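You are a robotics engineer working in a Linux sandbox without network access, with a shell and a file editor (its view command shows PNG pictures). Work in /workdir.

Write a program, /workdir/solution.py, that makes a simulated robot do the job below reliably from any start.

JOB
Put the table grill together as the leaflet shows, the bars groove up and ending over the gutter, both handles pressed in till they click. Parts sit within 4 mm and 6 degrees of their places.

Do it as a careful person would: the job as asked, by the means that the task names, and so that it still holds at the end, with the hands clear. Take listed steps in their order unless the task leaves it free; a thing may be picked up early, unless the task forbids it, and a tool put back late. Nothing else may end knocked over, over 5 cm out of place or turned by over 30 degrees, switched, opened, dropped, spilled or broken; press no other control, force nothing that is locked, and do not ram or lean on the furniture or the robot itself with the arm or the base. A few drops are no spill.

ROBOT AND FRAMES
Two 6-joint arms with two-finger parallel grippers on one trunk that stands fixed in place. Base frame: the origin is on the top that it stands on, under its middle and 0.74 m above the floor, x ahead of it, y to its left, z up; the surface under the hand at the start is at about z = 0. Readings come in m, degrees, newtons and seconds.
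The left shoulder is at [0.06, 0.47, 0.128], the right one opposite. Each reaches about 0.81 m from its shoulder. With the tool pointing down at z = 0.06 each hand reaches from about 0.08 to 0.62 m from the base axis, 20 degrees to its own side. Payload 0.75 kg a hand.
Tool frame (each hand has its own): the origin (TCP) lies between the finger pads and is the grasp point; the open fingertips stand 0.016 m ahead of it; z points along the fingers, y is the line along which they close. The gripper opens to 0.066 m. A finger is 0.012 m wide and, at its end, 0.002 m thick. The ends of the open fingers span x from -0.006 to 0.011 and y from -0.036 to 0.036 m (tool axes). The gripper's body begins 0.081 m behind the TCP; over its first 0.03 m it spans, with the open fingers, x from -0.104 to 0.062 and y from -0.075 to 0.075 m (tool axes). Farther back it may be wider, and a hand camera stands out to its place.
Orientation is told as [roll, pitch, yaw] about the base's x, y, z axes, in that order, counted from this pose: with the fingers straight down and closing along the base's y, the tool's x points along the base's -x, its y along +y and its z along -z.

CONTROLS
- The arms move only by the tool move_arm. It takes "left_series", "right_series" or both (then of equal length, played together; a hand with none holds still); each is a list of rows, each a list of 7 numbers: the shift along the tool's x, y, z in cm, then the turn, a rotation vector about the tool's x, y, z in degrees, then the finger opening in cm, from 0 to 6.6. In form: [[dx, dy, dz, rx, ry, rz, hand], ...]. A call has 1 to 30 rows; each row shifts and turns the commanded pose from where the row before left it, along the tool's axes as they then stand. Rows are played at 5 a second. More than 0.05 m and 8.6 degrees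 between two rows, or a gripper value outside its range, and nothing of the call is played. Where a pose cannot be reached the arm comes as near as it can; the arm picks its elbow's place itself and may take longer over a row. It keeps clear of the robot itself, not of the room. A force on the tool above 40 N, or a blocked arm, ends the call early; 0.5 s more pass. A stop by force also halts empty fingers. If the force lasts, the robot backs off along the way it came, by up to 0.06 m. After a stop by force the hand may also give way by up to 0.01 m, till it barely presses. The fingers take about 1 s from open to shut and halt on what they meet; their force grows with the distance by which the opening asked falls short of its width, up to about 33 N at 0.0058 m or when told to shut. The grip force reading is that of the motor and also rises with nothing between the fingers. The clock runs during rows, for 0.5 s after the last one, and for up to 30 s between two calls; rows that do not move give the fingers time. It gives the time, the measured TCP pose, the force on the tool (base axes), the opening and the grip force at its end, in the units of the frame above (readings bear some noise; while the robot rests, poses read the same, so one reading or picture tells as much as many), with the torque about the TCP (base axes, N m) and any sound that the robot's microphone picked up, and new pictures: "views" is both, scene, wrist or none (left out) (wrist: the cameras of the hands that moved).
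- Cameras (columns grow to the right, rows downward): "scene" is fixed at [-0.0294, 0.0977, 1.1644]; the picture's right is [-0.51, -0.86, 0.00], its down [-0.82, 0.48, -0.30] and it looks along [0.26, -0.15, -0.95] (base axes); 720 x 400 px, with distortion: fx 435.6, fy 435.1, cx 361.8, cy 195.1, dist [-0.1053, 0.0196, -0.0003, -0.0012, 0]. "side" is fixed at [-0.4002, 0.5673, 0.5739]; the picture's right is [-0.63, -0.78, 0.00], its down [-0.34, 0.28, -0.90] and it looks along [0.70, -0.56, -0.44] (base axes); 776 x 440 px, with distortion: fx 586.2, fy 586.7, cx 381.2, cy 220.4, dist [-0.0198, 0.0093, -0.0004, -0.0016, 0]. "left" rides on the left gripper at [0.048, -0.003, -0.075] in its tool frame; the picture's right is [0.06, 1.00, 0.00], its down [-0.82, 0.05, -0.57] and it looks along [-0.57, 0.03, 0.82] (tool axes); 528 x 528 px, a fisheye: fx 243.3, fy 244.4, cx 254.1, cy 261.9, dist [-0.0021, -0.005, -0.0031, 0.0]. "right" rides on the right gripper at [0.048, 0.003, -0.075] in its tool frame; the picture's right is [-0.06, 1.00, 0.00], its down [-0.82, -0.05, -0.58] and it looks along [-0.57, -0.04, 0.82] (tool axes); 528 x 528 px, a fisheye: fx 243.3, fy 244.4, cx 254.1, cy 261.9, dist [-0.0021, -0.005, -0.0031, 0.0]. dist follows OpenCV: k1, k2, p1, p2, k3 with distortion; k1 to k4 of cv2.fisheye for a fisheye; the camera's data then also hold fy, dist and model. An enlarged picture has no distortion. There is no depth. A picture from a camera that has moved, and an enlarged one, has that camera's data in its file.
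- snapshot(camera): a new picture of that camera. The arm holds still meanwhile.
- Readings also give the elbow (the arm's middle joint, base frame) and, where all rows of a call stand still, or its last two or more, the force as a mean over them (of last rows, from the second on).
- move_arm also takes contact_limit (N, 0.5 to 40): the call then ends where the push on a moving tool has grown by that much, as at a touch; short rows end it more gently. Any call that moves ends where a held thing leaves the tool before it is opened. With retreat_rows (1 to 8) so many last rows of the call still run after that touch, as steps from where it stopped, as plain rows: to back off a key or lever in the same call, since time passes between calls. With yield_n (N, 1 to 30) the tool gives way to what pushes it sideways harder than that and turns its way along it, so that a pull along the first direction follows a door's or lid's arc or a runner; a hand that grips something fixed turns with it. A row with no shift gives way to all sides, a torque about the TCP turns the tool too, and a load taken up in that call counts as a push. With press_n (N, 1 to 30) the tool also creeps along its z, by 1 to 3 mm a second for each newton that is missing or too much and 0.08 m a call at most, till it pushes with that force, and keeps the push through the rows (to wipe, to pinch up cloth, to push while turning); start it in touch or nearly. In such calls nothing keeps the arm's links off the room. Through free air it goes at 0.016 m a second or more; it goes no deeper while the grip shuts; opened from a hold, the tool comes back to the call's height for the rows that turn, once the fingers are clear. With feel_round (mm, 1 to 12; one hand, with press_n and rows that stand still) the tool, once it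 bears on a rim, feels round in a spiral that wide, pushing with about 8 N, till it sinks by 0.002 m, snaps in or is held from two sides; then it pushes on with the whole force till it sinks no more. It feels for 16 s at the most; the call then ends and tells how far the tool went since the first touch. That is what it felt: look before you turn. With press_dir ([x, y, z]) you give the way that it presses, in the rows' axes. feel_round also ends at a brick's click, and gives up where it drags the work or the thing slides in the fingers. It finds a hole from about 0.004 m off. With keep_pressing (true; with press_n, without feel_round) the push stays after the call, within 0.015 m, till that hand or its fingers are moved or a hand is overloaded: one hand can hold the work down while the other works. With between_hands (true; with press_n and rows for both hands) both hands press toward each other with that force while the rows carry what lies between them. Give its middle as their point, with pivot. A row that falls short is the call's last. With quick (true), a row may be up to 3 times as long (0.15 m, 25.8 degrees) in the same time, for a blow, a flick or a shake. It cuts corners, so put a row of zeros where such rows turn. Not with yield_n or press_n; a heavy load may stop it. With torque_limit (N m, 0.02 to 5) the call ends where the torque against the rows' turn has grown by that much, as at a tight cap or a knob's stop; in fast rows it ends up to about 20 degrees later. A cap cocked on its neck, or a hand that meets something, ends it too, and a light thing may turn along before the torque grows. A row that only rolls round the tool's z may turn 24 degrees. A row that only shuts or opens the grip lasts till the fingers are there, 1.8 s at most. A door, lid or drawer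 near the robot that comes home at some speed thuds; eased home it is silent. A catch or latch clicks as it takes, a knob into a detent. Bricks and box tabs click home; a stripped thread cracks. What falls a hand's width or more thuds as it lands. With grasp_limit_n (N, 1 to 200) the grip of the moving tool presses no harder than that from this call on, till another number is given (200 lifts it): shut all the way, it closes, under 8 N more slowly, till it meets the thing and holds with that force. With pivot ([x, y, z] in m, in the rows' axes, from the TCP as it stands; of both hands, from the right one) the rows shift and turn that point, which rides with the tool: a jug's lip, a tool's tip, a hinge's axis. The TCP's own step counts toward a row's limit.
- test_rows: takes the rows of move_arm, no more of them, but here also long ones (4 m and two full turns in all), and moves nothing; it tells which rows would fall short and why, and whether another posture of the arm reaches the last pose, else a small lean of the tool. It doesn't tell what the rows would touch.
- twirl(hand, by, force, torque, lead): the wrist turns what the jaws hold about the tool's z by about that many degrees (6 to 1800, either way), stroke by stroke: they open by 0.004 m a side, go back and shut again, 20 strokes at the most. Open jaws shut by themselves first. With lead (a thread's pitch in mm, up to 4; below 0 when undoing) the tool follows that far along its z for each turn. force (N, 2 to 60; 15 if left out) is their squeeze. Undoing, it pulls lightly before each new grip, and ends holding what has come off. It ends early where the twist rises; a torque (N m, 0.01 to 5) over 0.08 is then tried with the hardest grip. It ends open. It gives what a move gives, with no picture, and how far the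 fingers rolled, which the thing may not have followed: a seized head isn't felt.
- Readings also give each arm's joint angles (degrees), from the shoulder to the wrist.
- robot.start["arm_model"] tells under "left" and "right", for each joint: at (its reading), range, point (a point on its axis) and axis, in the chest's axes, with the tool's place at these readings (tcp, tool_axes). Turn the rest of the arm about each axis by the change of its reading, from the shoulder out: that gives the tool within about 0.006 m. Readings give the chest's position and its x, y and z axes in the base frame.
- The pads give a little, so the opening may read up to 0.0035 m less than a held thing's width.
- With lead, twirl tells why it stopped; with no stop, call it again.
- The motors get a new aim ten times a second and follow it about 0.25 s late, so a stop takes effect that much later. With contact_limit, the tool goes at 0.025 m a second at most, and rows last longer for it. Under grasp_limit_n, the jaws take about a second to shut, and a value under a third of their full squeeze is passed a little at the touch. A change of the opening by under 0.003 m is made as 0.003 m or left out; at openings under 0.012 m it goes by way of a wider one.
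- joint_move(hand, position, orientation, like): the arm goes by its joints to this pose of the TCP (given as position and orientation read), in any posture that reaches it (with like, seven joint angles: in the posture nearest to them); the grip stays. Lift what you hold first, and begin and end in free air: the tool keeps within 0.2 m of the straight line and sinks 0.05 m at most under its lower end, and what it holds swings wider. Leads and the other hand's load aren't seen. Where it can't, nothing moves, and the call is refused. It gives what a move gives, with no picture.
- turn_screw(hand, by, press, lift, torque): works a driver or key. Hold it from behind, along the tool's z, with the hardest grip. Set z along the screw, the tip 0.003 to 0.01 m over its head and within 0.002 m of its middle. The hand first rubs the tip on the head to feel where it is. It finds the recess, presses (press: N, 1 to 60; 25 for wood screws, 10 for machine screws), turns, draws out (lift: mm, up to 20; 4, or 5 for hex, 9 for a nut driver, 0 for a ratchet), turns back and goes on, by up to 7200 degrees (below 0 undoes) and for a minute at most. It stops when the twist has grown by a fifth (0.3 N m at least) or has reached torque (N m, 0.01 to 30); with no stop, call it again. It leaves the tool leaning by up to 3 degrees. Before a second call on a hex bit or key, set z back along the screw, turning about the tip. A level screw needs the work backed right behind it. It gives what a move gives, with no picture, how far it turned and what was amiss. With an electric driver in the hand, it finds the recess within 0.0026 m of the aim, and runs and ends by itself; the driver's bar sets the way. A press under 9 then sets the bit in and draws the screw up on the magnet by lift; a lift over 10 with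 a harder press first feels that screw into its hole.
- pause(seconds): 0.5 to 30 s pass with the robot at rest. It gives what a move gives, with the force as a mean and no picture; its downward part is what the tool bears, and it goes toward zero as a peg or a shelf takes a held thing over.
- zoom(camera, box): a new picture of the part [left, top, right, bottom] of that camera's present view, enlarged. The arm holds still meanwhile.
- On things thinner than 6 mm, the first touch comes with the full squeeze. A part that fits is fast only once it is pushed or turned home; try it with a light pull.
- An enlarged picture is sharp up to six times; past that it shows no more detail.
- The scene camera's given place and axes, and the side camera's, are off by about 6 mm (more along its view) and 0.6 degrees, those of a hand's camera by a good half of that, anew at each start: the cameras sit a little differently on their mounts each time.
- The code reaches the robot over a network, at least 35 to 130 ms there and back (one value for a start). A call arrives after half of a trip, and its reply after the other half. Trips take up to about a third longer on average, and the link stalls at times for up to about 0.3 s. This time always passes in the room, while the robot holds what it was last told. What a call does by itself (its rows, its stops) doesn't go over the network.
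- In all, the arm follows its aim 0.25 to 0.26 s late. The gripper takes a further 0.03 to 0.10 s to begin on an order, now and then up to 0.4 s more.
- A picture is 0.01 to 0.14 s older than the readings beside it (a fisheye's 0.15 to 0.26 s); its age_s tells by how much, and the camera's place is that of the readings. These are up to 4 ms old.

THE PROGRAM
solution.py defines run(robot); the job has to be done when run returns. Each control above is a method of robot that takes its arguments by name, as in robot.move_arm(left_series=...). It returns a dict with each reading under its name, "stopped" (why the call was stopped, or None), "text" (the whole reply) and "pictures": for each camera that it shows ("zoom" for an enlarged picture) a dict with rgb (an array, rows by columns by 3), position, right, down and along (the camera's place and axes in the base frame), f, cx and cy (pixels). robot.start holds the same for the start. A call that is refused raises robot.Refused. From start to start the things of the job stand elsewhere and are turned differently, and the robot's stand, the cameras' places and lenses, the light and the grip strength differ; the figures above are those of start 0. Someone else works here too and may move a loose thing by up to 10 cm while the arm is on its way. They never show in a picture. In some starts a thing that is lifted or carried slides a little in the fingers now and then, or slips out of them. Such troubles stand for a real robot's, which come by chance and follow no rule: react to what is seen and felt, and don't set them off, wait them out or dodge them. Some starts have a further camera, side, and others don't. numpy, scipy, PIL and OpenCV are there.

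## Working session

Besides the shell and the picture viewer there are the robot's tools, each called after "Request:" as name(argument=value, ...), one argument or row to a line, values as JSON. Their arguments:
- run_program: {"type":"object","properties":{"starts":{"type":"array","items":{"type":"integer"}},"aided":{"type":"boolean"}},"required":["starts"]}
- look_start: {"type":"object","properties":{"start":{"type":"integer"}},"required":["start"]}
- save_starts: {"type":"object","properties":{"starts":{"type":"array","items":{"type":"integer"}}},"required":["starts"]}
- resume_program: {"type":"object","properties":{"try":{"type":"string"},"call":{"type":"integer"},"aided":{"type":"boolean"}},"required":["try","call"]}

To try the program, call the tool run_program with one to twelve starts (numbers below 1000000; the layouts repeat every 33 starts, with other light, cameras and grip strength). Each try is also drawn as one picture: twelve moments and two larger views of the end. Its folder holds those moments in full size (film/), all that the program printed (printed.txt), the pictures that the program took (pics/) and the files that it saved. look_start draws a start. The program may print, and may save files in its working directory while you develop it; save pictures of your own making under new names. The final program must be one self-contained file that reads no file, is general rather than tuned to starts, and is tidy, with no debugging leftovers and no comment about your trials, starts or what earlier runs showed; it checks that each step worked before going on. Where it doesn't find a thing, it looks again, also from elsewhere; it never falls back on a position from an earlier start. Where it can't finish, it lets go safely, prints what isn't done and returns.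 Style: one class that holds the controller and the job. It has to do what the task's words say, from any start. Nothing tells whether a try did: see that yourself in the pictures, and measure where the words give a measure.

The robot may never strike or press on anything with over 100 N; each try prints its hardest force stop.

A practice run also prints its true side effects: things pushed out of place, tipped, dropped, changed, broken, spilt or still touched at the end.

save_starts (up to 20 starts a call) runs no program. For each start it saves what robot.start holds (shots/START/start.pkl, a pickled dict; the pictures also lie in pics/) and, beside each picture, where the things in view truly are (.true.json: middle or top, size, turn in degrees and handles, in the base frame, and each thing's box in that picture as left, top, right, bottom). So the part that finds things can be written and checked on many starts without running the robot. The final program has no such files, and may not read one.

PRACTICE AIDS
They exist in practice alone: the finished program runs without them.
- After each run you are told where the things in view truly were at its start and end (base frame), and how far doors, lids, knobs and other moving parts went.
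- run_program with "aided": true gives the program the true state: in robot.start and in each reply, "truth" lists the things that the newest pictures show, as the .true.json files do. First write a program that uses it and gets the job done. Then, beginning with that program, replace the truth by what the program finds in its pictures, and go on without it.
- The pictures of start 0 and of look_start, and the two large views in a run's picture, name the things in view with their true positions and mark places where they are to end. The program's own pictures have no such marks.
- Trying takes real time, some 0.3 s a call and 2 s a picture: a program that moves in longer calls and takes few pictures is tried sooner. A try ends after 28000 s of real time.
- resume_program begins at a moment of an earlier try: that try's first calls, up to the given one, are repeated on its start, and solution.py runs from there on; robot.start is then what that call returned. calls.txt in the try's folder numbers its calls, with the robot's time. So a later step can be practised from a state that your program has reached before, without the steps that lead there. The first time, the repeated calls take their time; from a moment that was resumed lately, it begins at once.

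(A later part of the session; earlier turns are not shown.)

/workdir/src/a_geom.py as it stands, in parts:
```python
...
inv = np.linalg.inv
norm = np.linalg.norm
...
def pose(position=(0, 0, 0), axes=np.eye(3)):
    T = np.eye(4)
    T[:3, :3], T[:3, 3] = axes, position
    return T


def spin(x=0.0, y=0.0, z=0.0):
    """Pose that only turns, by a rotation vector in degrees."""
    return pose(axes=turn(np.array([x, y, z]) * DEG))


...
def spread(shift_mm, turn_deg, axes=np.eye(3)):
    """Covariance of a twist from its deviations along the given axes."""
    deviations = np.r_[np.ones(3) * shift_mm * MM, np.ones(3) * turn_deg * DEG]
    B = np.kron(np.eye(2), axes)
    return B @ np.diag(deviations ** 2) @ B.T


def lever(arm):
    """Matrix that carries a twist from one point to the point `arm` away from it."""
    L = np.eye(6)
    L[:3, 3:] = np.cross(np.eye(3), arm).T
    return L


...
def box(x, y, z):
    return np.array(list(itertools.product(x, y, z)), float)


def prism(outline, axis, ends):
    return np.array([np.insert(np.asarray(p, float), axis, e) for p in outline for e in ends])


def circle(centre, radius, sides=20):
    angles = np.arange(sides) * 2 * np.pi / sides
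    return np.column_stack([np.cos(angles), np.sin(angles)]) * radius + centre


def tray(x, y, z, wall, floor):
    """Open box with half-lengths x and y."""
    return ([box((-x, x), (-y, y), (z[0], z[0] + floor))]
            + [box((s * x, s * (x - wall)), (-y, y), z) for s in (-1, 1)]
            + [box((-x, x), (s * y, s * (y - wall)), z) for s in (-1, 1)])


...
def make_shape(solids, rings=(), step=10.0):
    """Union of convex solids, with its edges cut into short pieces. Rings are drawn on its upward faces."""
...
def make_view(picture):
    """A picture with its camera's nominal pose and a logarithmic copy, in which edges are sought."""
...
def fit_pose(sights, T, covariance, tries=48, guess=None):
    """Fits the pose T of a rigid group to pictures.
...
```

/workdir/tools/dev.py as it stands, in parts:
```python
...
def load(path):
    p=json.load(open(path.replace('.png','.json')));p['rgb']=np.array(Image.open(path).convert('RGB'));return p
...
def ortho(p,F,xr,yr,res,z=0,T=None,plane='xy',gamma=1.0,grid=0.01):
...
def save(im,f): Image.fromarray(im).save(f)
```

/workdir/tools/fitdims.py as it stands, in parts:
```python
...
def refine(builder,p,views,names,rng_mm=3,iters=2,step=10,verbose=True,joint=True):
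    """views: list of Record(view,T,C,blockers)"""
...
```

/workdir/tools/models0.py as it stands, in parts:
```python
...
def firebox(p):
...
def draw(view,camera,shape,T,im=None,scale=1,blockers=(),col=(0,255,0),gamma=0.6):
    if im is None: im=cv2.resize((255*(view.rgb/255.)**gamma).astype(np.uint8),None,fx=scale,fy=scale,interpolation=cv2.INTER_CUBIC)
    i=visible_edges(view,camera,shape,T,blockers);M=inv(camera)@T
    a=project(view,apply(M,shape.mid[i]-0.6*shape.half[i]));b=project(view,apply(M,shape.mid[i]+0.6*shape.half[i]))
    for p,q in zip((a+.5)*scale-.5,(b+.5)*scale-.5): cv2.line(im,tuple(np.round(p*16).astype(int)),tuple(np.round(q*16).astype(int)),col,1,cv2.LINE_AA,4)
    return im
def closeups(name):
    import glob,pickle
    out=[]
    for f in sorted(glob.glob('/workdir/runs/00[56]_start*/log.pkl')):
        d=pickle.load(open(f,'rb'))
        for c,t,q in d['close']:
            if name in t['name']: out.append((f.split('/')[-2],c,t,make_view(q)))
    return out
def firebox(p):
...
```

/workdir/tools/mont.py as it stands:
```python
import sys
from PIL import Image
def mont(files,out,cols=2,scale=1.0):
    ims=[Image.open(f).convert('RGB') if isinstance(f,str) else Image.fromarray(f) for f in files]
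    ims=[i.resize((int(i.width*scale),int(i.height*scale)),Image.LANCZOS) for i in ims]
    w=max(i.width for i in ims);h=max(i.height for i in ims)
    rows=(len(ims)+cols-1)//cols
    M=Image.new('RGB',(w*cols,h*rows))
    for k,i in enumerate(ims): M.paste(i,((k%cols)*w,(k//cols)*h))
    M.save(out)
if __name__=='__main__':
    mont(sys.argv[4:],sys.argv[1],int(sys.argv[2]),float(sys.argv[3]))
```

View /tmp/a.png

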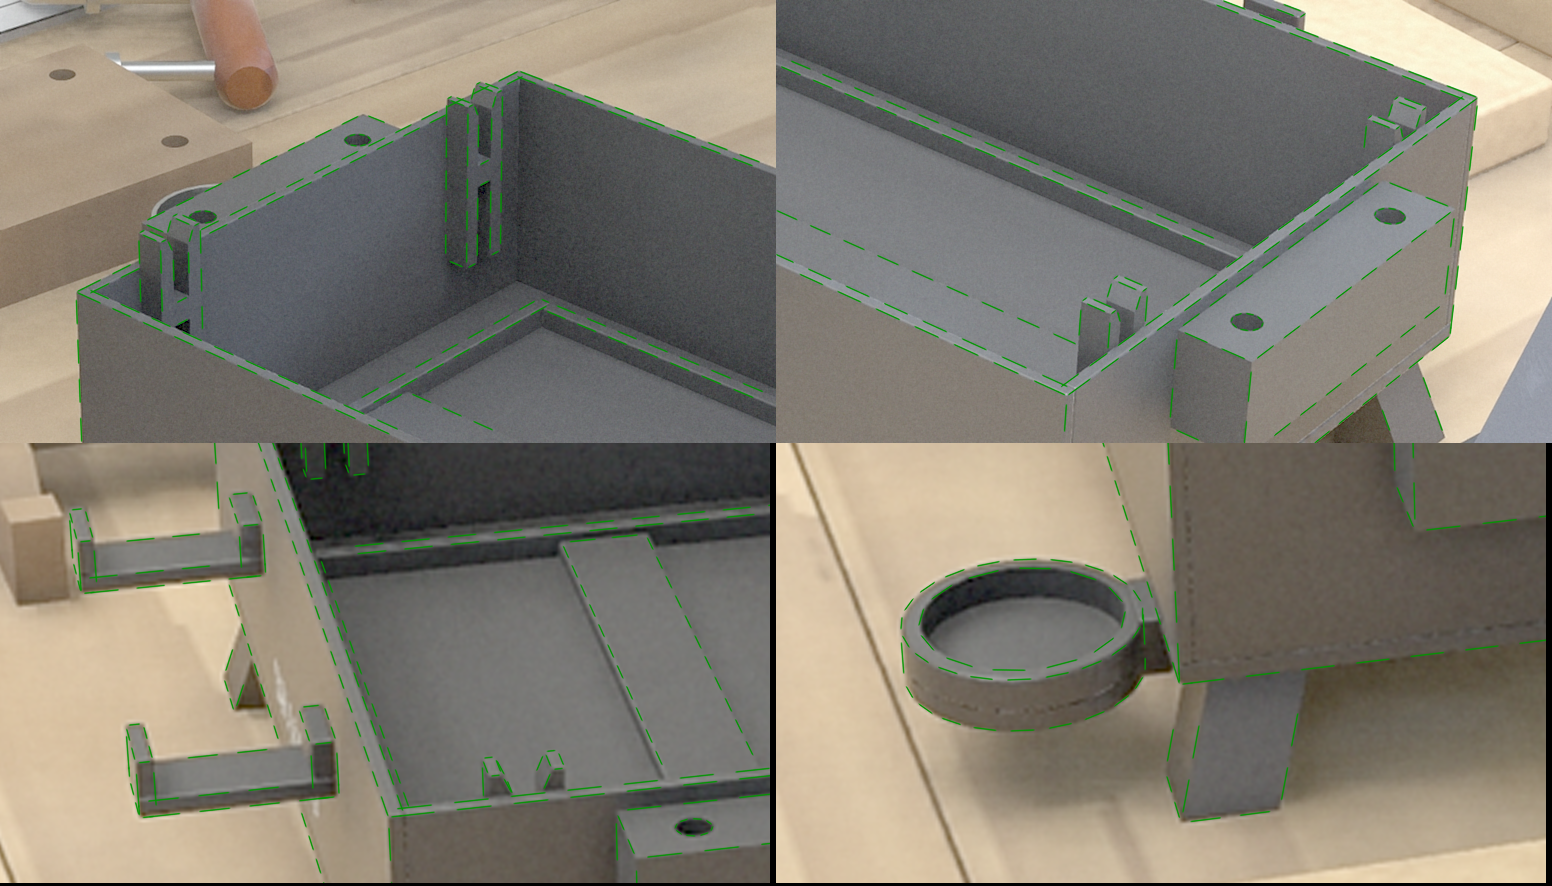

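```bash
cd /workdir
cat > /tmp/f4.py <<'EOF'
import sys,time,pickle;sys.path.insert(0,'/workdir/tools')
from fitdims import *
from dev import load,ortho,save
from mont import mont
p,V=pickle.load(open('/tmp/fb2.pkl','rb'));sh=make_shape(*firebox(p))
import glob
CAM={}
for run,c,t,v in closeups('firebox'):
    T=pose([*t['centre'][:2],0])@spin(z=t['yaw'])@pose([0,0.0227,0])
    C=lever(T[:3,3]-v.T[:3,3])@spread(7,0.6)@lever(T[:3,3]-v.T[:3,3]).T
    r=fit_pose([(v,v.T,[(sh,np.eye(4))],[])],T,C,tries=200)
    if r.support>0.45: CAM[run,c]=T@inv(r.T)@v.T
pickle.dump(CAM,open('/tmp/cam.pkl','wb'))
d=pickle.load(open('runs/005_start2/log.pkl','rb'));cl=d['close']
I=np.eye(4);T=CAM['005_start2','scene']
a=ortho(cl[4][2],pose([.426,.392,0])@spin(z=90),(-.13,.15),(-.135,.025),0.0002,z=0.004,T=T,gamma=.7)
b=ortho(cl[7][2],pose([.525,.231,0])@spin(z=0),(-.06,.06),(-.05,.05),0.00017,z=0.007,T=T,gamma=.7)
c=ortho(cl[14][2],pose([.51,.4,0])@spin(z=0),(-.09,.04),(-.01,.05),0.00019,z=-0.07,T=CAM['005_start2','side'],gamma=.7,plane='xz')
M=np.zeros((a.shape[0]+b.shape[0],1400,3),np.uint8);M[:a.shape[0],:a.shape[1]]=a[:,:1400];M[a.shape[0]:,:b.shape[1]]=b;M[a.shape[0]:a.shape[0]+c.shape[0],712:712+c.shape[1]]=c
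save(M,'/tmp/a.png')
EOF
OMP_NUM_THREADS=1 python3 /tmp/f4.py
```

```text
(no output)
```

View /tmp/a.png

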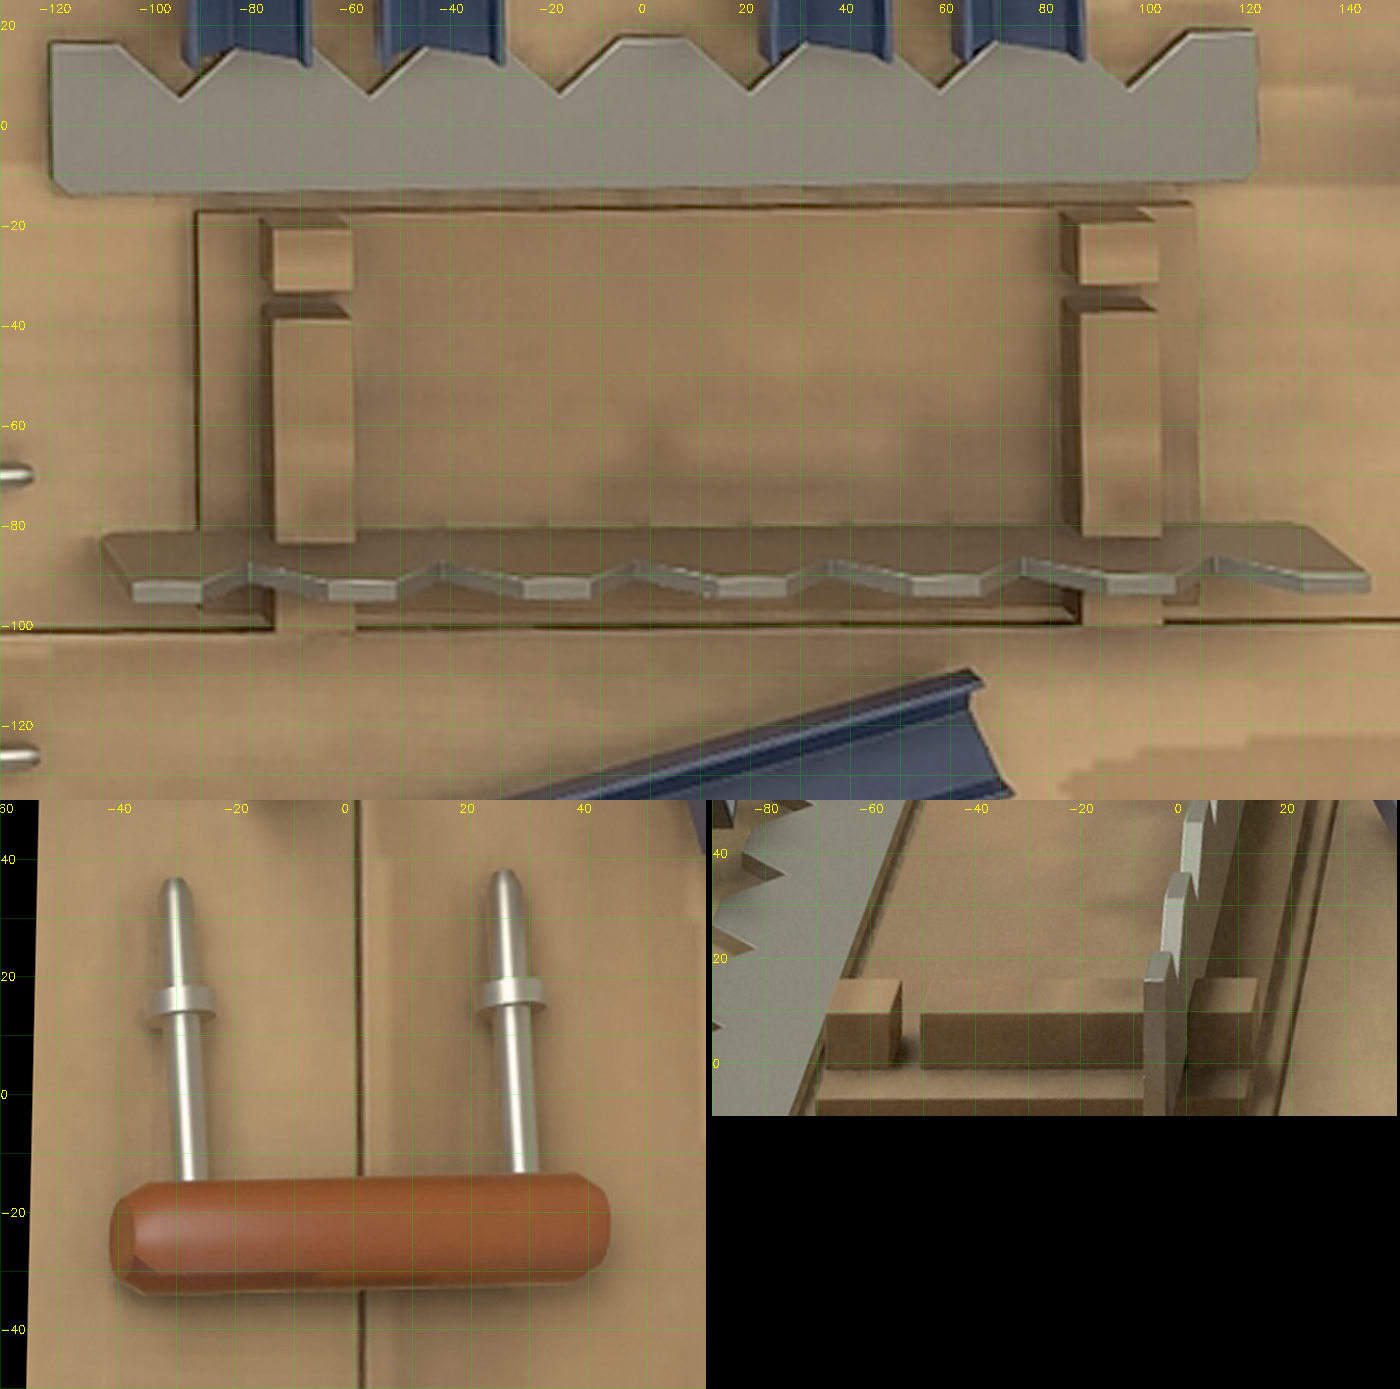

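```bash
cd /workdir; cat >> tools/models0.py <<'EOF'
def pan(p):
    g=Record(**p);return tray(g.x,g.y,(0,g.z),g.wall,g.floor),[]
def cup(p):
    g=Record(**p);return [np.vstack([prism(circle((0,0),g.r,24),2,(g.ch,g.z)),prism(circle((0,0),g.r-g.cr,24),2,(0,))])],[((0,0),g.ri,g.z)]
def bar(p):
    g=Record(**p);S=[]
    for s in(-1,1):
        S.append(prism([(0,0),(s*g.w,g.v),(s*(g.w-g.t),g.vi),(0,g.b)],0,(-g.x,g.x)))
        S.append(prism([(s*g.w,g.v),(s*g.w,g.z),(s*(g.w-g.t),g.z),(s*(g.w-g.t),g.vi)],0,(-g.x,g.x)))
    return S,[]
def rail(p):
    g=Record(**p);n=[-95,-57,-19,19,57,95];zz=g.z-g.d
    S=[prism([(a,0),(b,0),(b,zz),(b-g.w,g.z),(a+g.w,g.z),(a,zz)],1,(-g.t,g.t)) for a,b in zip(n,n[1:])]
    S+=[prism([(s*95,0),(s*(g.x-g.c),0),(s*g.x,g.cz),(s*g.x,g.z),(s*(95+g.w),g.z),(s*95,zz)],1,(-g.t,g.t)) for s in(-1,1)]
    return S,[]
def handle(p):
    g=Record(**p)
    S=[np.vstack([prism(circle((0,0),g.r),0,(-g.x+g.c,g.x-g.c)),prism(circle((0,0),g.re),0,(-g.x,g.x))])]
    for s in(-1,1):
        c=(s*g.px,0)
        S.append(np.vstack([prism(circle(c,g.pr,16),2,(-5,-g.tip+g.tl)),prism(circle(c,g.tr,16),2,(-g.tip,))]))
        S.append(prism(circle(c,g.cr,16),2,(-g.c0,-g.c1)))
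    return S,[]
def railrack(p):
    g=Record(**p);S=[box((-g.x,g.x),(-g.y,g.y),(0,g.z))]
    for s in(-1,1):
        for a,b in((-g.y2,-25-g.g),(-25+g.g,25-g.g),(25+g.g,g.y2)): S.append(box((s*g.bx-g.bw,s*g.bx+g.bw),(a,b),(g.z,g.bz)))
    return S,[]
def block(p):
    g=Record(**p);return [box((-g.x,g.x),(-g.y,g.y),(0,g.z))],[((s*g.hx,t*g.hy),g.hr,g.z) for s in(-1,1) for t in(-1,1)]
def barrack(p):
    g=Record(**p);n=[-95,-57,-19,19,57,95];S=[]
    for u in(-1,1):
        e=(u*g.y-g.t,u*g.y+g.t)
        S+=[prism([(a,0),(b,0),(b,g.zz),(b-g.w,g.z),(a+g.w,g.z),(a,g.zz)],1,e) for a,b in zip(n,n[1:])]
        S+=[prism([(s*95,0),(s*g.x,0),(s*g.x,g.z),(s*(95+g.w),g.z),(s*95,g.zz)],1,e) for s in(-1,1)]
    return S,[]
EOF
cat > /tmp/f5.py <<'EOF'
import sys,time,pickle;sys.path.insert(0,'/workdir/tools')
from fitdims import *
from mont import mont
CAM=pickle.load(open('/tmp/cam.pkl','rb'));ims=[]
def go(name,builder,p,place,fixed=(),show=(0,),mm=1.5,step=10,only=None):
    sh=make_shape(*builder(p),step=step);V=[]
    for run,c,t,v in closeups(name):
        if (run,c) not in CAM: continue
        best=None
        for T in place(t):
            v.T=CAM[run,c];C=spread(2.5,[1,1,1.2])
            r=fit_pose([(v,v.T,[(sh,np.eye(4))],[])],T,C,tries=100)
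            if r.count>15 and (best is None or r.support>best[0].support): best=(r,T)
        if best and best[0].support>0.4: V.append(Record(view=v,T0=best[1],T=best[0].T,C=C,blockers=[],c=c))
    print(builder.__name__,len(V))
    p=refine(builder,p,V,[n for n in p if n not in fixed],rng_mm=mm,iters=3,verbose=False,step=step)
    print(np.round(sorted(w.support for w in V),2))
    sh=make_shape(*builder(p),step=step);V=sorted([w for w in V if w.c=='side'],key=lambda w:-w.support*w.view.f[0]/norm(w.view.T[:3,3]-w.T[:3,3]))
    for k in show: w=V[k];ims.append(draw(w.view,w.view.T,sh,w.T,col=(0,200,0),gamma=.8))
def flat(t,h,dyaw=0): return pose(t['centre'])@spin(z=t['yaw']+dyaw)@pose([0,0,-h])
go('pan',pan,dict(x=119.5,y=45.5,z=19,wall=1.5,floor=1.5),lambda t:[flat(t,.0095)],show=())
go('gutter',pan,dict(x=110,y=13.5,z=18,wall=1.5,floor=1.5),lambda t:[flat(t,.009)],show=())
go('cup',cup,dict(r=18,ri=16.5,z=34,ch=3,cr=2),lambda t:[flat(t,.017)],step=5)
go('grill bar',bar,dict(x=95,w=12,v=10.4,z=18,t=1.5,vi=11.5,b=2.2),lambda t:[flat(t,.009,90)] if t['tilt']==0 else [],show=(0,),fixed=('x',))
go('rail',rail,dict(x=121,z=30,t=2,d=11,w=12.5,c=3,cz=3),lambda t:[flat(t,.015)] if t['tilt']==0 else [pose(t['centre'])@spin(z=t['yaw'])@spin(x=s*90)@pose([0,0,-.015]) for s in(-1,1)],show=(),fixed=('x',))
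go('handle',handle,dict(x=40,r=9.25,c=3,re=7,px=28,pr=3,tip=62.7,tl=4,tr=1.7,cr=6,c0=44.7,c1=41),lambda t:[pose(t['centre'])@spin(z=t['yaw']+d)@spin(x=s*t['tilt'])@pose([0,0,.0267]) for s in(-1,1) for d in (90,)],step=5,show=(0,))
def rr(t):
    if t['centre'][2]!=0.02 or round(t['centre'][1]*1000)%50: return []
    x=t['centre'][0];return [pose([x+s*.025,t['centre'][1],0])@spin(z=90) for s in(-1,1)]
go('rail',railrack,dict(x=100,y=40,z=5,y2=40,g=2.6,bx=80,bw=8,bz=16),rr,mm=2.5)
def bl(t): return [pose([.525,t['centre'][1]+s*.033,0]) for s in(-1,1)] if t['centre'][2]==0.04 else []
go('handle',block,dict(x=45,y=50,z=22,hx=28,hy=33,hr=3.3),bl,mm=5)
def br(t): return [pose([t['centre'][0],y,0])@spin(z=90) for y in np.arange(.2,.41,.05) if round((t['centre'][1]-y)*1000) in(-95,-57,-19,19,57,95)] if t['centre'][2]==.019 else []
go('grill bar',barrack,dict(x=120,y=60,t=6,z=20,zz=10,w=12),br,mm=6)
mont(ims,'/tmp/a.png',2)
EOF
OMP_NUM_THREADS=1 python3 /tmp/f5.py
```

```text
pan 17
{'x': 119.43, 'y': 45.43, 'z': 18.74, 'wall': 1.8, 'floor': 1.5}
[0.68 0.71 0.72 0.74 0.75 0.76 0.76 0.78 0.81 0.84 0.85 0.85 0.89 0.9
 0.91 0.91 0.92]
pan 15
{'x': 109.97, 'y': 13.04, 'z': 17.53, 'wall': 0.2, 'floor': 0.78}
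[0.32 0.44 0.53 0.57 0.63 0.65 0.66 0.74 0.78 0.79 0.8  0.82 0.85 0.87
 0.88]
cup 15
{'r': 18.03, 'ri': 17.99, 'z': 33.73, 'ch': 1.06, 'cr': 1.22}
[0.48 0.61 0.7  0.71 0.71 0.8  0.81 0.81 0.81 0.85 0.86 0.86 0.87 0.87
 0.88]
bar 27
{'w': 11.96, 'v': 10.41, 'z': 17.69, 't': 1.53, 'vi': 11.28, 'b': 1.97}
[0.59 0.63 0.65 0.72 0.76 0.78 0.78 0.81 0.81 0.82 0.83 0.83 0.83 0.84
 0.85 0.86 0.87 0.87 0.89 0.89 0.9  0.91 0.91 0.91 0.93 0.93 0.93]
rail 34
{'z': 29.84, 't': 1.99, 'd': 11.15, 'w': 12.47, 'c': 3.35, 'cz': 2.88}
[0.52 0.67 0.67 0.67 0.67 0.72 0.75 0.78 0.8  0.81 0.81 0.83 0.83 0.83
 0.84 0.84 0.84 0.84 0.85 0.85 0.85 0.85 0.86 0.87 0.87 0.87 0.87 0.88
 0.88 0.88 0.89 0.89 0.91 0.94]
handle 32
{'x': 40.02, 'r': 9.21, 'c': 3.32, 're': 6.97, 'px': 28.02, 'pr': 2.99, 'tip': 62.02, 'tl': 3.25, 'tr': 1.74, 'cr': 5.7, 'c0': 42.03, 'c1': 42.05}
[0.49 0.5  0.57 0.58 0.58 0.58 0.59 0.59 0.6  0.61 0.62 0.63 0.64 0.64
 0.64 0.65 0.65 0.66 0.66 0.66 0.66 0.67 0.67 0.67 0.68 0.68 0.7  0.7
 0.71 0.72 0.73 0.79]
railrack 17
{'x': 99.91, 'y': 39.88, 'z': 4.54, 'y2': 39.82, 'g': 2.78, 'bx': 79.98, 'bw': 7.84, 'bz': 15.44}
[0.45 0.52 0.55 0.63 0.68 0.69 0.73 0.74 0.75 0.8  0.81 0.82 0.83 0.83
 0.83 0.84 0.85]
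block 5
{'x': 44.31, 'y': 50.03, 'z': 23.82, 'hx': 29.61, 'hy': 33.38, 'hr': 3.4}
[0.41 0.54 0.55 0.58 0.62]
barrack 2
{'x': 119.74, 'y': 60.39, 't': 5.93, 'z': 19.99, 'zz': 10.1, 'w': 12.28}
[0.45 0.49]Traceback (most recent call last):
  File "/tmp/f5.py", line 34, in <module>
    go('grill bar',barrack,dict(x=120,y=60,t=6,z=20,zz=10,w=12),br,mm=6)
    ~~^^^^^^^^^^^^^^^^^^^^^^^^^^^^^^^^^^^^^^^^^^^^^^^^^^^^^^^^^^^^^^^^^^
  File "/tmp/f5.py", line 19, in go
    for k in show: w=V[k];ims.append(draw(w.view,w.view.T,sh,w.T,col=(0,200,0),gamma=.8))
                     ~^^^
IndexError: list index out of range
```

View /tmp/a.png

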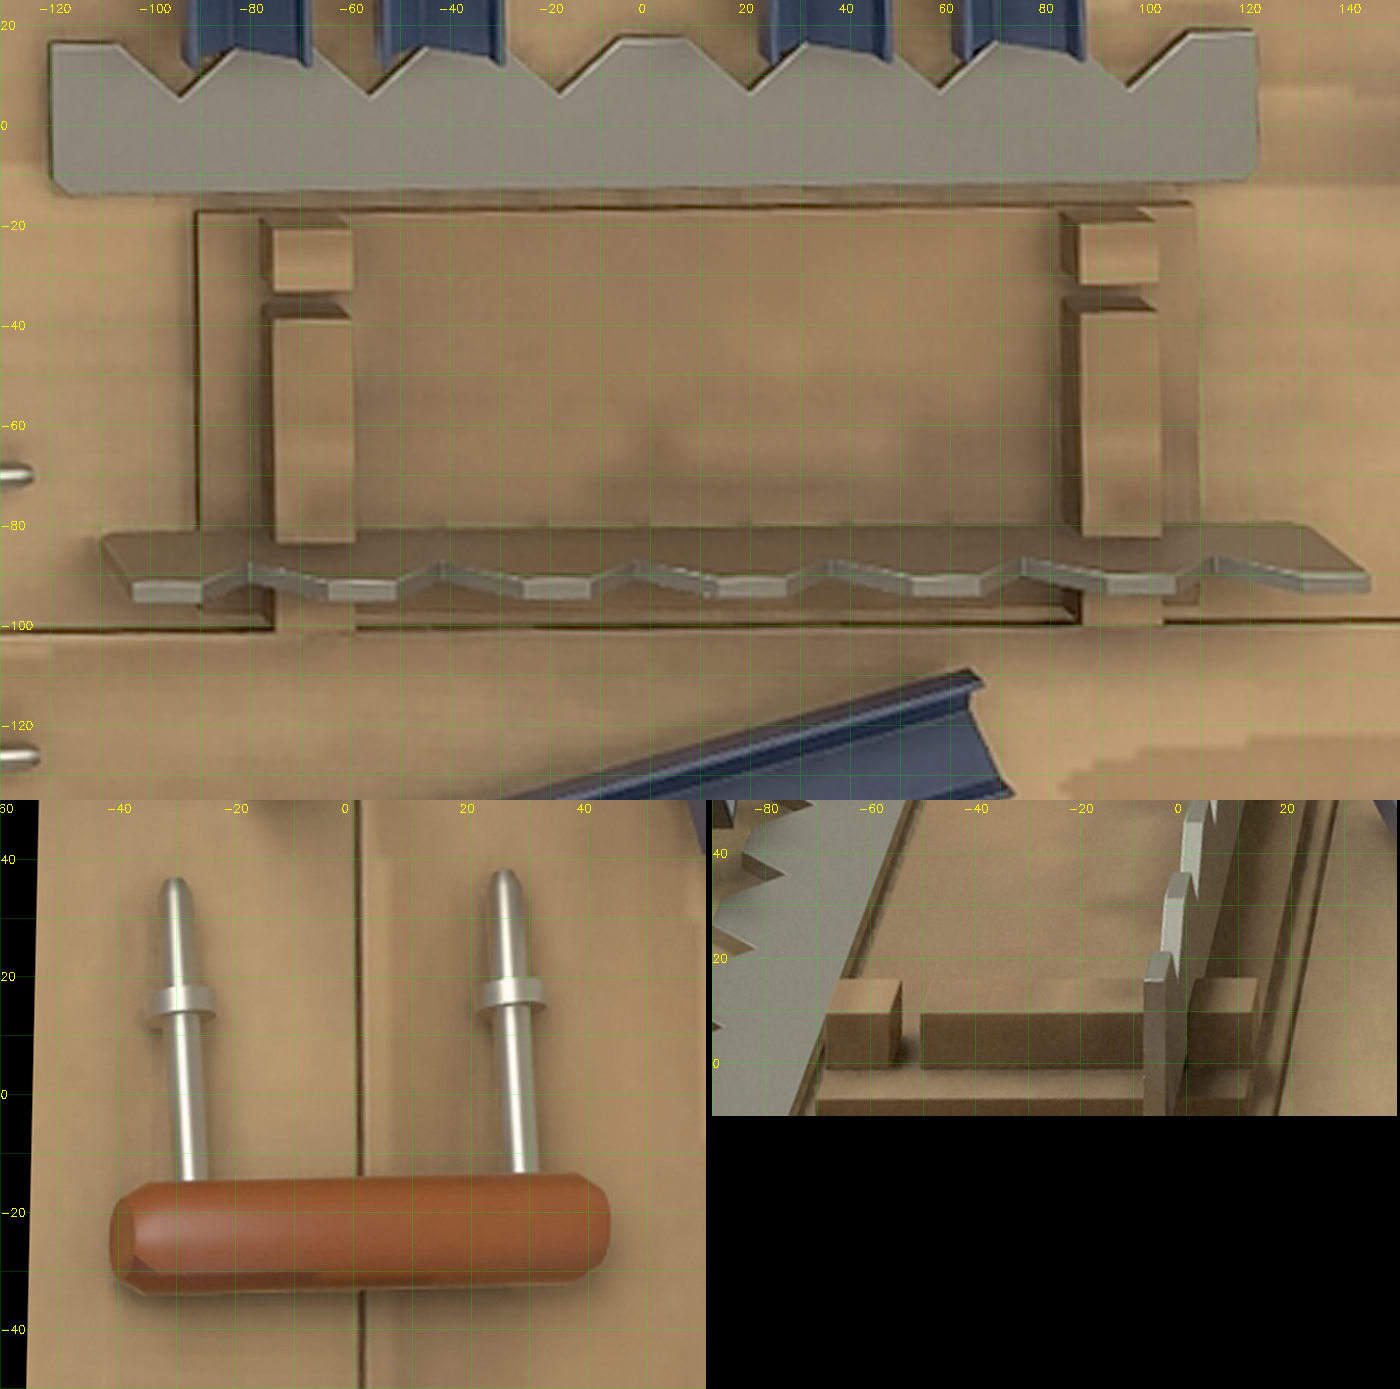

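```bash
cd /workdir
cat > solution.py <<'EOF'
import numpy as np, pickle
from scipy.spatial.transform import Rotation as Rot
R0=np.diag([-1.,1,-1])
def pose(r,h):
    T=np.eye(4);T[:3,:3]=Rot.from_euler('xyz',r[h+'_orientation'],degrees=True).as_matrix()@R0;T[:3,3]=r[h+'_position'];return T
def mk(p,rpy):
    T=np.eye(4);T[:3,:3]=Rot.from_euler('xyz',rpy,degrees=True).as_matrix()@R0;T[:3,3]=p;return T
def rows(A,B,g,n):
    rv=Rot.from_matrix(A[:3,:3].T@B[:3,:3]).as_rotvec()
    out=[];R=A[:3,:3]
    for i in range(n):
        out.append([*(R.T@(B[:3,3]-A[:3,3])/n*100),*np.degrees(rv/n),g]);R=R@Rot.from_rotvec(rv/n).as_matrix()
    return [[float(v) for v in r] for r in out]
def proj(p,P):
    Q=(P-p['position'])@np.column_stack([p['right'],p['down'],p['along']]);a,b=Q[...,0]/Q[...,2],Q[...,1]/Q[...,2]
    return np.stack([p['f']*a+p['cx'],p['fy']*b+p['cy']],-1)
def run(robot):
    cmd={h:pose(robot.start,h) for h in ('left','right')};side=robot.start['pictures']['side'];out=[]
    def go(T,g):
        r=robot.move_arm(right_series=rows(cmd['right'],T,g,20)+[[0,0,0,0,0,0,g]]*4,views='wrist');cmd['right']=T;return r
    p=np.array([0.42,-0.3,0.14]);d=np.array(side['position'])-p-[0,0,.05];az=np.degrees(np.arctan2(d[1],d[0]));el=np.degrees(np.arcsin(d[2]/np.linalg.norm(d)))
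    go(mk(p+[0,0,.1],[0,0,0]),6.6)
    for roll,g in ((90,6.6),(0,6.6),(0,0),(-90,6.6)):
        T=mk(p,[0,0,0]);T[:3,:3]=(Rot.from_euler('z',az,degrees=True)*Rot.from_euler('y',-el,degrees=True)*Rot.from_euler('z',roll,degrees=True)).as_matrix()@R0
        r=go(T,g);u=proj(side,p-0.035*T[:3,2]);u2=proj(side,p-0.1*T[:3,2])
        a=robot.zoom(camera='side',box=[int(u[0]-60),int(max(0,u[1]-60)),int(u[0]+60),int(u[1]+60)])['pictures']['zoom']
        b=robot.zoom(camera='side',box=[int(u2[0]-130),int(max(0,u2[1]-130)),int(u2[0]+130),int(u2[1]+130)])['pictures']['zoom']
        out.append((r,a,b));print(r['stopped'],r['right_joint angles'])
    fing=[]
    go(mk([0.4,-0.3,0.12],[0,0,0]),6.6)
    for g in (6.6,5,3.5,2,1,0):
        r=robot.move_arm(left_series=[[0,0,0,0,0,0,g]]*6,right_series=[[0,0,0,0,0,0,g]]*6,views='wrist')
        z=robot.zoom(camera='right',box=[150,170,380,330])['pictures']['zoom']
        fing.append((r,z));print(g,r['right_finger_gap'],r['right_grip_force'])
    pickle.dump((robot.start,out,fing),open('log.pkl','wb'))
EOF
```

```text
(no output)
```

Request:
run_program(
  starts=[2],
)

```text
start 2: the program ran to its end; ended at 46 s after 26 calls; force stops 0; side effects: none; picture: runs/007_start2/film.png
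truly, at the start (base frame, m): grill firebox middle [0.267, 0.077, 0.051], turned -178.0 degrees; fire brick middle [0.383, -0.112, 0.01], turned 2.0 degrees; fire brick middle [0.307, -0.185, 0.01], turned 2.0 degrees; ember pan middle [0.179, -0.295, 0.01], turned -178.0 degrees; grease cup middle [0.48, 0.019, 0.017], turned -44.0 degrees; grease gutter middle [0.48, -0.297, 0.009], turned -176.0 degrees; notched rail middle [0.426, 0.392, 0.002], turned -90.0 degrees; notched rail middle [0.51, 0.4, 0.02], turned -90.0 degrees; grooved grill bar middle [0.259, 0.59, 0.009], turned -163.0 degrees; grooved grill bar middle [0.315, 0.457, 0.019], turned -90.0 degrees; grooved grill bar middle [0.315, 0.419, 0.019], turned -90.0 degrees; grooved grill bar middle [0.571, 0.363, 0.009], turned 15.0 degrees; grooved grill bar middle [0.315, 0.343, 0.019], turned -90.0 degrees; grooved grill bar middle [0.315, 0.305, 0.019], turned -90.0 degrees; wooden grill handle middle [0.525, 0.231, 0.007], turned 91.0 degrees; wooden grill handle middle [0.555, 0.021, 0.007], turned 177.0 degrees
truly, at the end (base frame, m): grill firebox middle [0.267, 0.077, 0.051], turned -178.0 degrees; fire brick middle [0.383, -0.112, 0.01], turned 2.0 degrees; fire brick middle [0.307, -0.185, 0.01], turned 2.0 degrees; ember pan middle [0.179, -0.295, 0.01], turned -178.0 degrees; grease cup middle [0.48, 0.019, 0.017], turned -44.0 degrees; grease gutter middle [0.48, -0.297, 0.009], turned -176.0 degrees; notched rail middle [0.426, 0.392, 0.002], turned -90.0 degrees; notched rail middle [0.51, 0.4, 0.02], turned -90.0 degrees; grooved grill bar middle [0.259, 0.59, 0.009], turned -163.0 degrees; grooved grill bar middle [0.315, 0.457, 0.019], turned -90.0 degrees; grooved grill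 bar middle [0.315, 0.419, 0.019], turned -90.0 degrees; grooved grill bar middle [0.571, 0.363, 0.009], turned 15.0 degrees; grooved grill bar middle [0.315, 0.343, 0.019], turned -90.0 degrees; grooved grill bar middle [0.315, 0.305, 0.019], turned -90.0 degrees; wooden grill handle middle [0.525, 0.231, 0.007], turned 91.0 degrees; wooden grill handle middle [0.555, 0.021, 0.007], turned 177.0 degrees
None [37.4, 13.7, 0.0, 92.7, -25.6, 82.8, 22.6]
None [37.5, 13.7, 0.0, 92.9, -25.8, 82.5, 112.7]
None [37.6, 13.8, 0.0, 93.0, -25.7, 82.7, 112.9]
None [37.6, 13.8, 0.0, 93.0, -25.7, 82.8, 175.0]
6.6 0.0656 0.1
5 0.0496 0.2
3.5 0.0346 0.1
2 0.0196 0.1
1 0.0091 0.0
0 0.0 25.4
```

```bash
cd /workdir; cat > /tmp/g1.py <<'EOF'
import sys,pickle;sys.path.insert(0,'/workdir/tools')
from models0 import *
from dev import ortho,save
st,out,fing=pickle.load(open('runs/007_start2/log.pkl','rb'));CAM=pickle.load(open('/tmp/cam.pkl','rb'))
def P(r,h): return pose(r[h+'_position'],Rotation.from_euler('xyz',r[h+'_orientation'],degrees=True).as_matrix()@np.diag([-1.,1,-1]))
C=CAM['005_start2','side'];ims=[]
F=lambda r:P(r,'right')@spin(y=180)
r,a,b=out[0];ims.append(ortho(b,F(r),(-.09,.13),(-.03,.24),0.0003,z=0,T=C,plane='xz',gamma=.5))
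r,a,b=out[1];ims.append(ortho(b,F(r),(-.1,.1),(-.03,.24),0.0003,z=0,T=C,plane='yz',gamma=.5))
save(np.hstack(ims),'/tmp/g1.png')
EOF
python3 /tmp/g1.py && echo ok
```

```text
ok
```

View /tmp/g1.png

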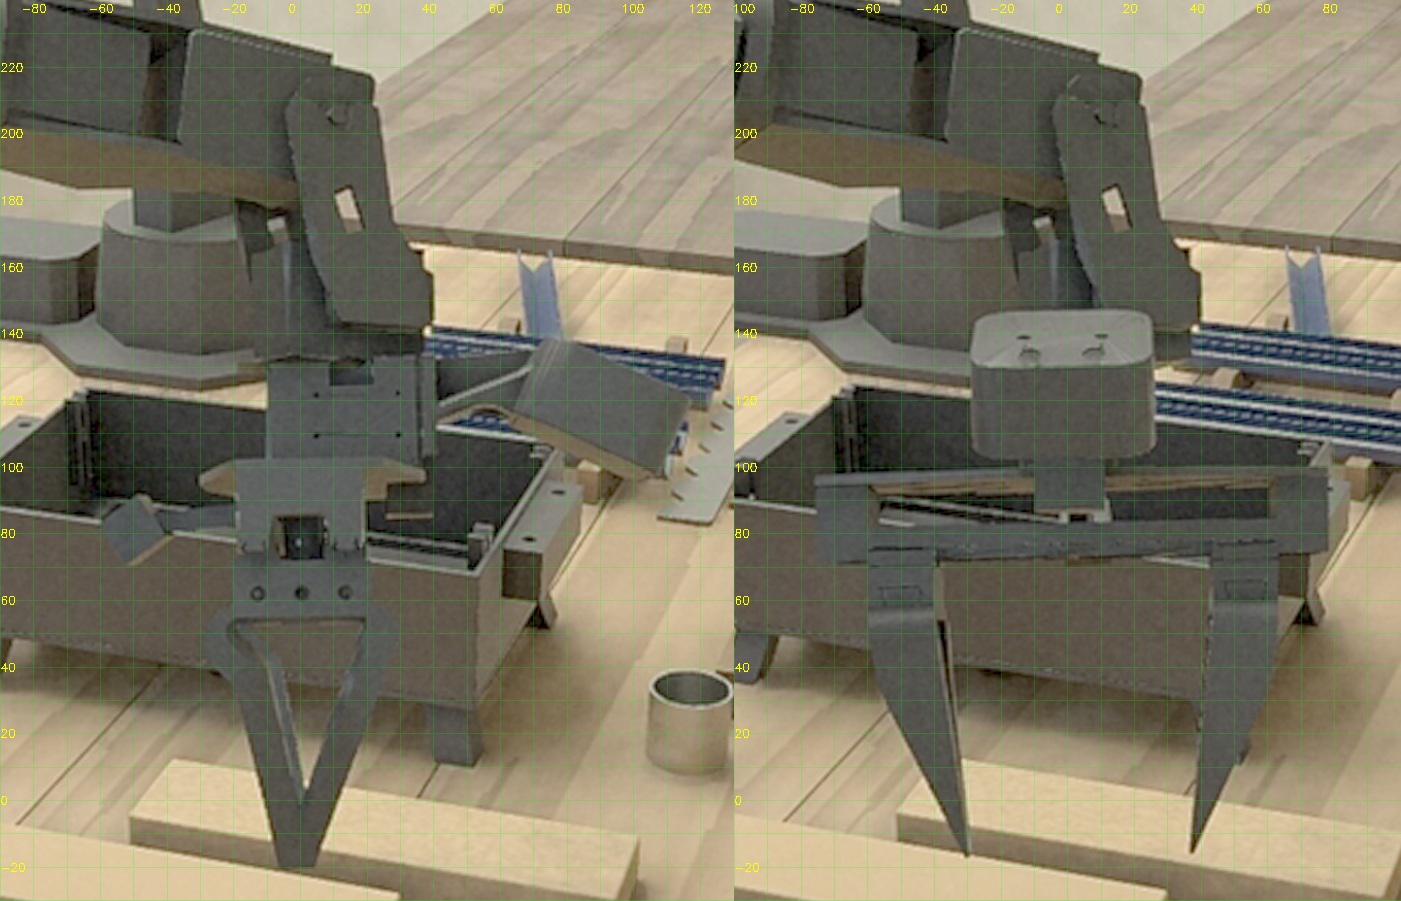

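```bash
cd /workdir; cat >> tools/models0.py <<'EOF'
def fingers(p,gap):
    g=Record(**p);S=[]
    for s in(-1,1):
        lv=lambda x,yi,yo,z:[(u*x,s*(gap/2+y),z) for u in(-1,1) for y in(yi,yo)]
        S.append(np.array(lv(g.x0,g.i0,g.o0,g.z0)+lv(g.x1,g.i1,g.o1,g.z1),float))
    return S,[]
FG=dict(x0=6,i0=0,o0=2,z0=16,x1=22,i1=4,o1=22,z1=-30)
EOF
cat > /tmp/g2.py <<'EOF'
import sys,pickle;sys.path.insert(0,'/workdir/tools')
from models0 import *
from mont import mont
st,out,fing=pickle.load(open('runs/007_start2/log.pkl','rb'))
def P(r,h): return pose(r[h+'_position'],Rotation.from_euler('xyz',r[h+'_orientation'],degrees=True).as_matrix()@np.diag([-1.,1,-1]))
ims=[]
for k in (0,3,5):
    r,z=fing[k];sh=make_shape(*fingers(FG,r['right_finger_gap']*1000),step=5)
    v=make_view(z);ims.append(draw(v,v.T,sh,P(r,'right'),gamma=.45))
for k in (0,3,5):
    r,z=fing[k];sh=make_shape(*fingers(FG,r['right_finger_gap']*1000),step=5)
    v=make_view(r['pictures']['right']);ims.append(draw(v,v.T,sh,P(r,'right'),gamma=.45))
print(np.round(inv(P(r,'right'))@v.T,4))
mont(ims,'/tmp/g2.png',3)
EOF
python3 /tmp/g2.py && echo ok
```

```text
[[-6.170e-02 -8.166e-01 -5.739e-01  4.810e-02]
 [ 9.981e-01 -5.060e-02 -3.520e-02  2.900e-03]
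 [-3.000e-04 -5.750e-01  8.182e-01 -7.430e-02]
 [ 0.000e+00  0.000e+00  0.000e+00  1.000e+00]]
ok
```

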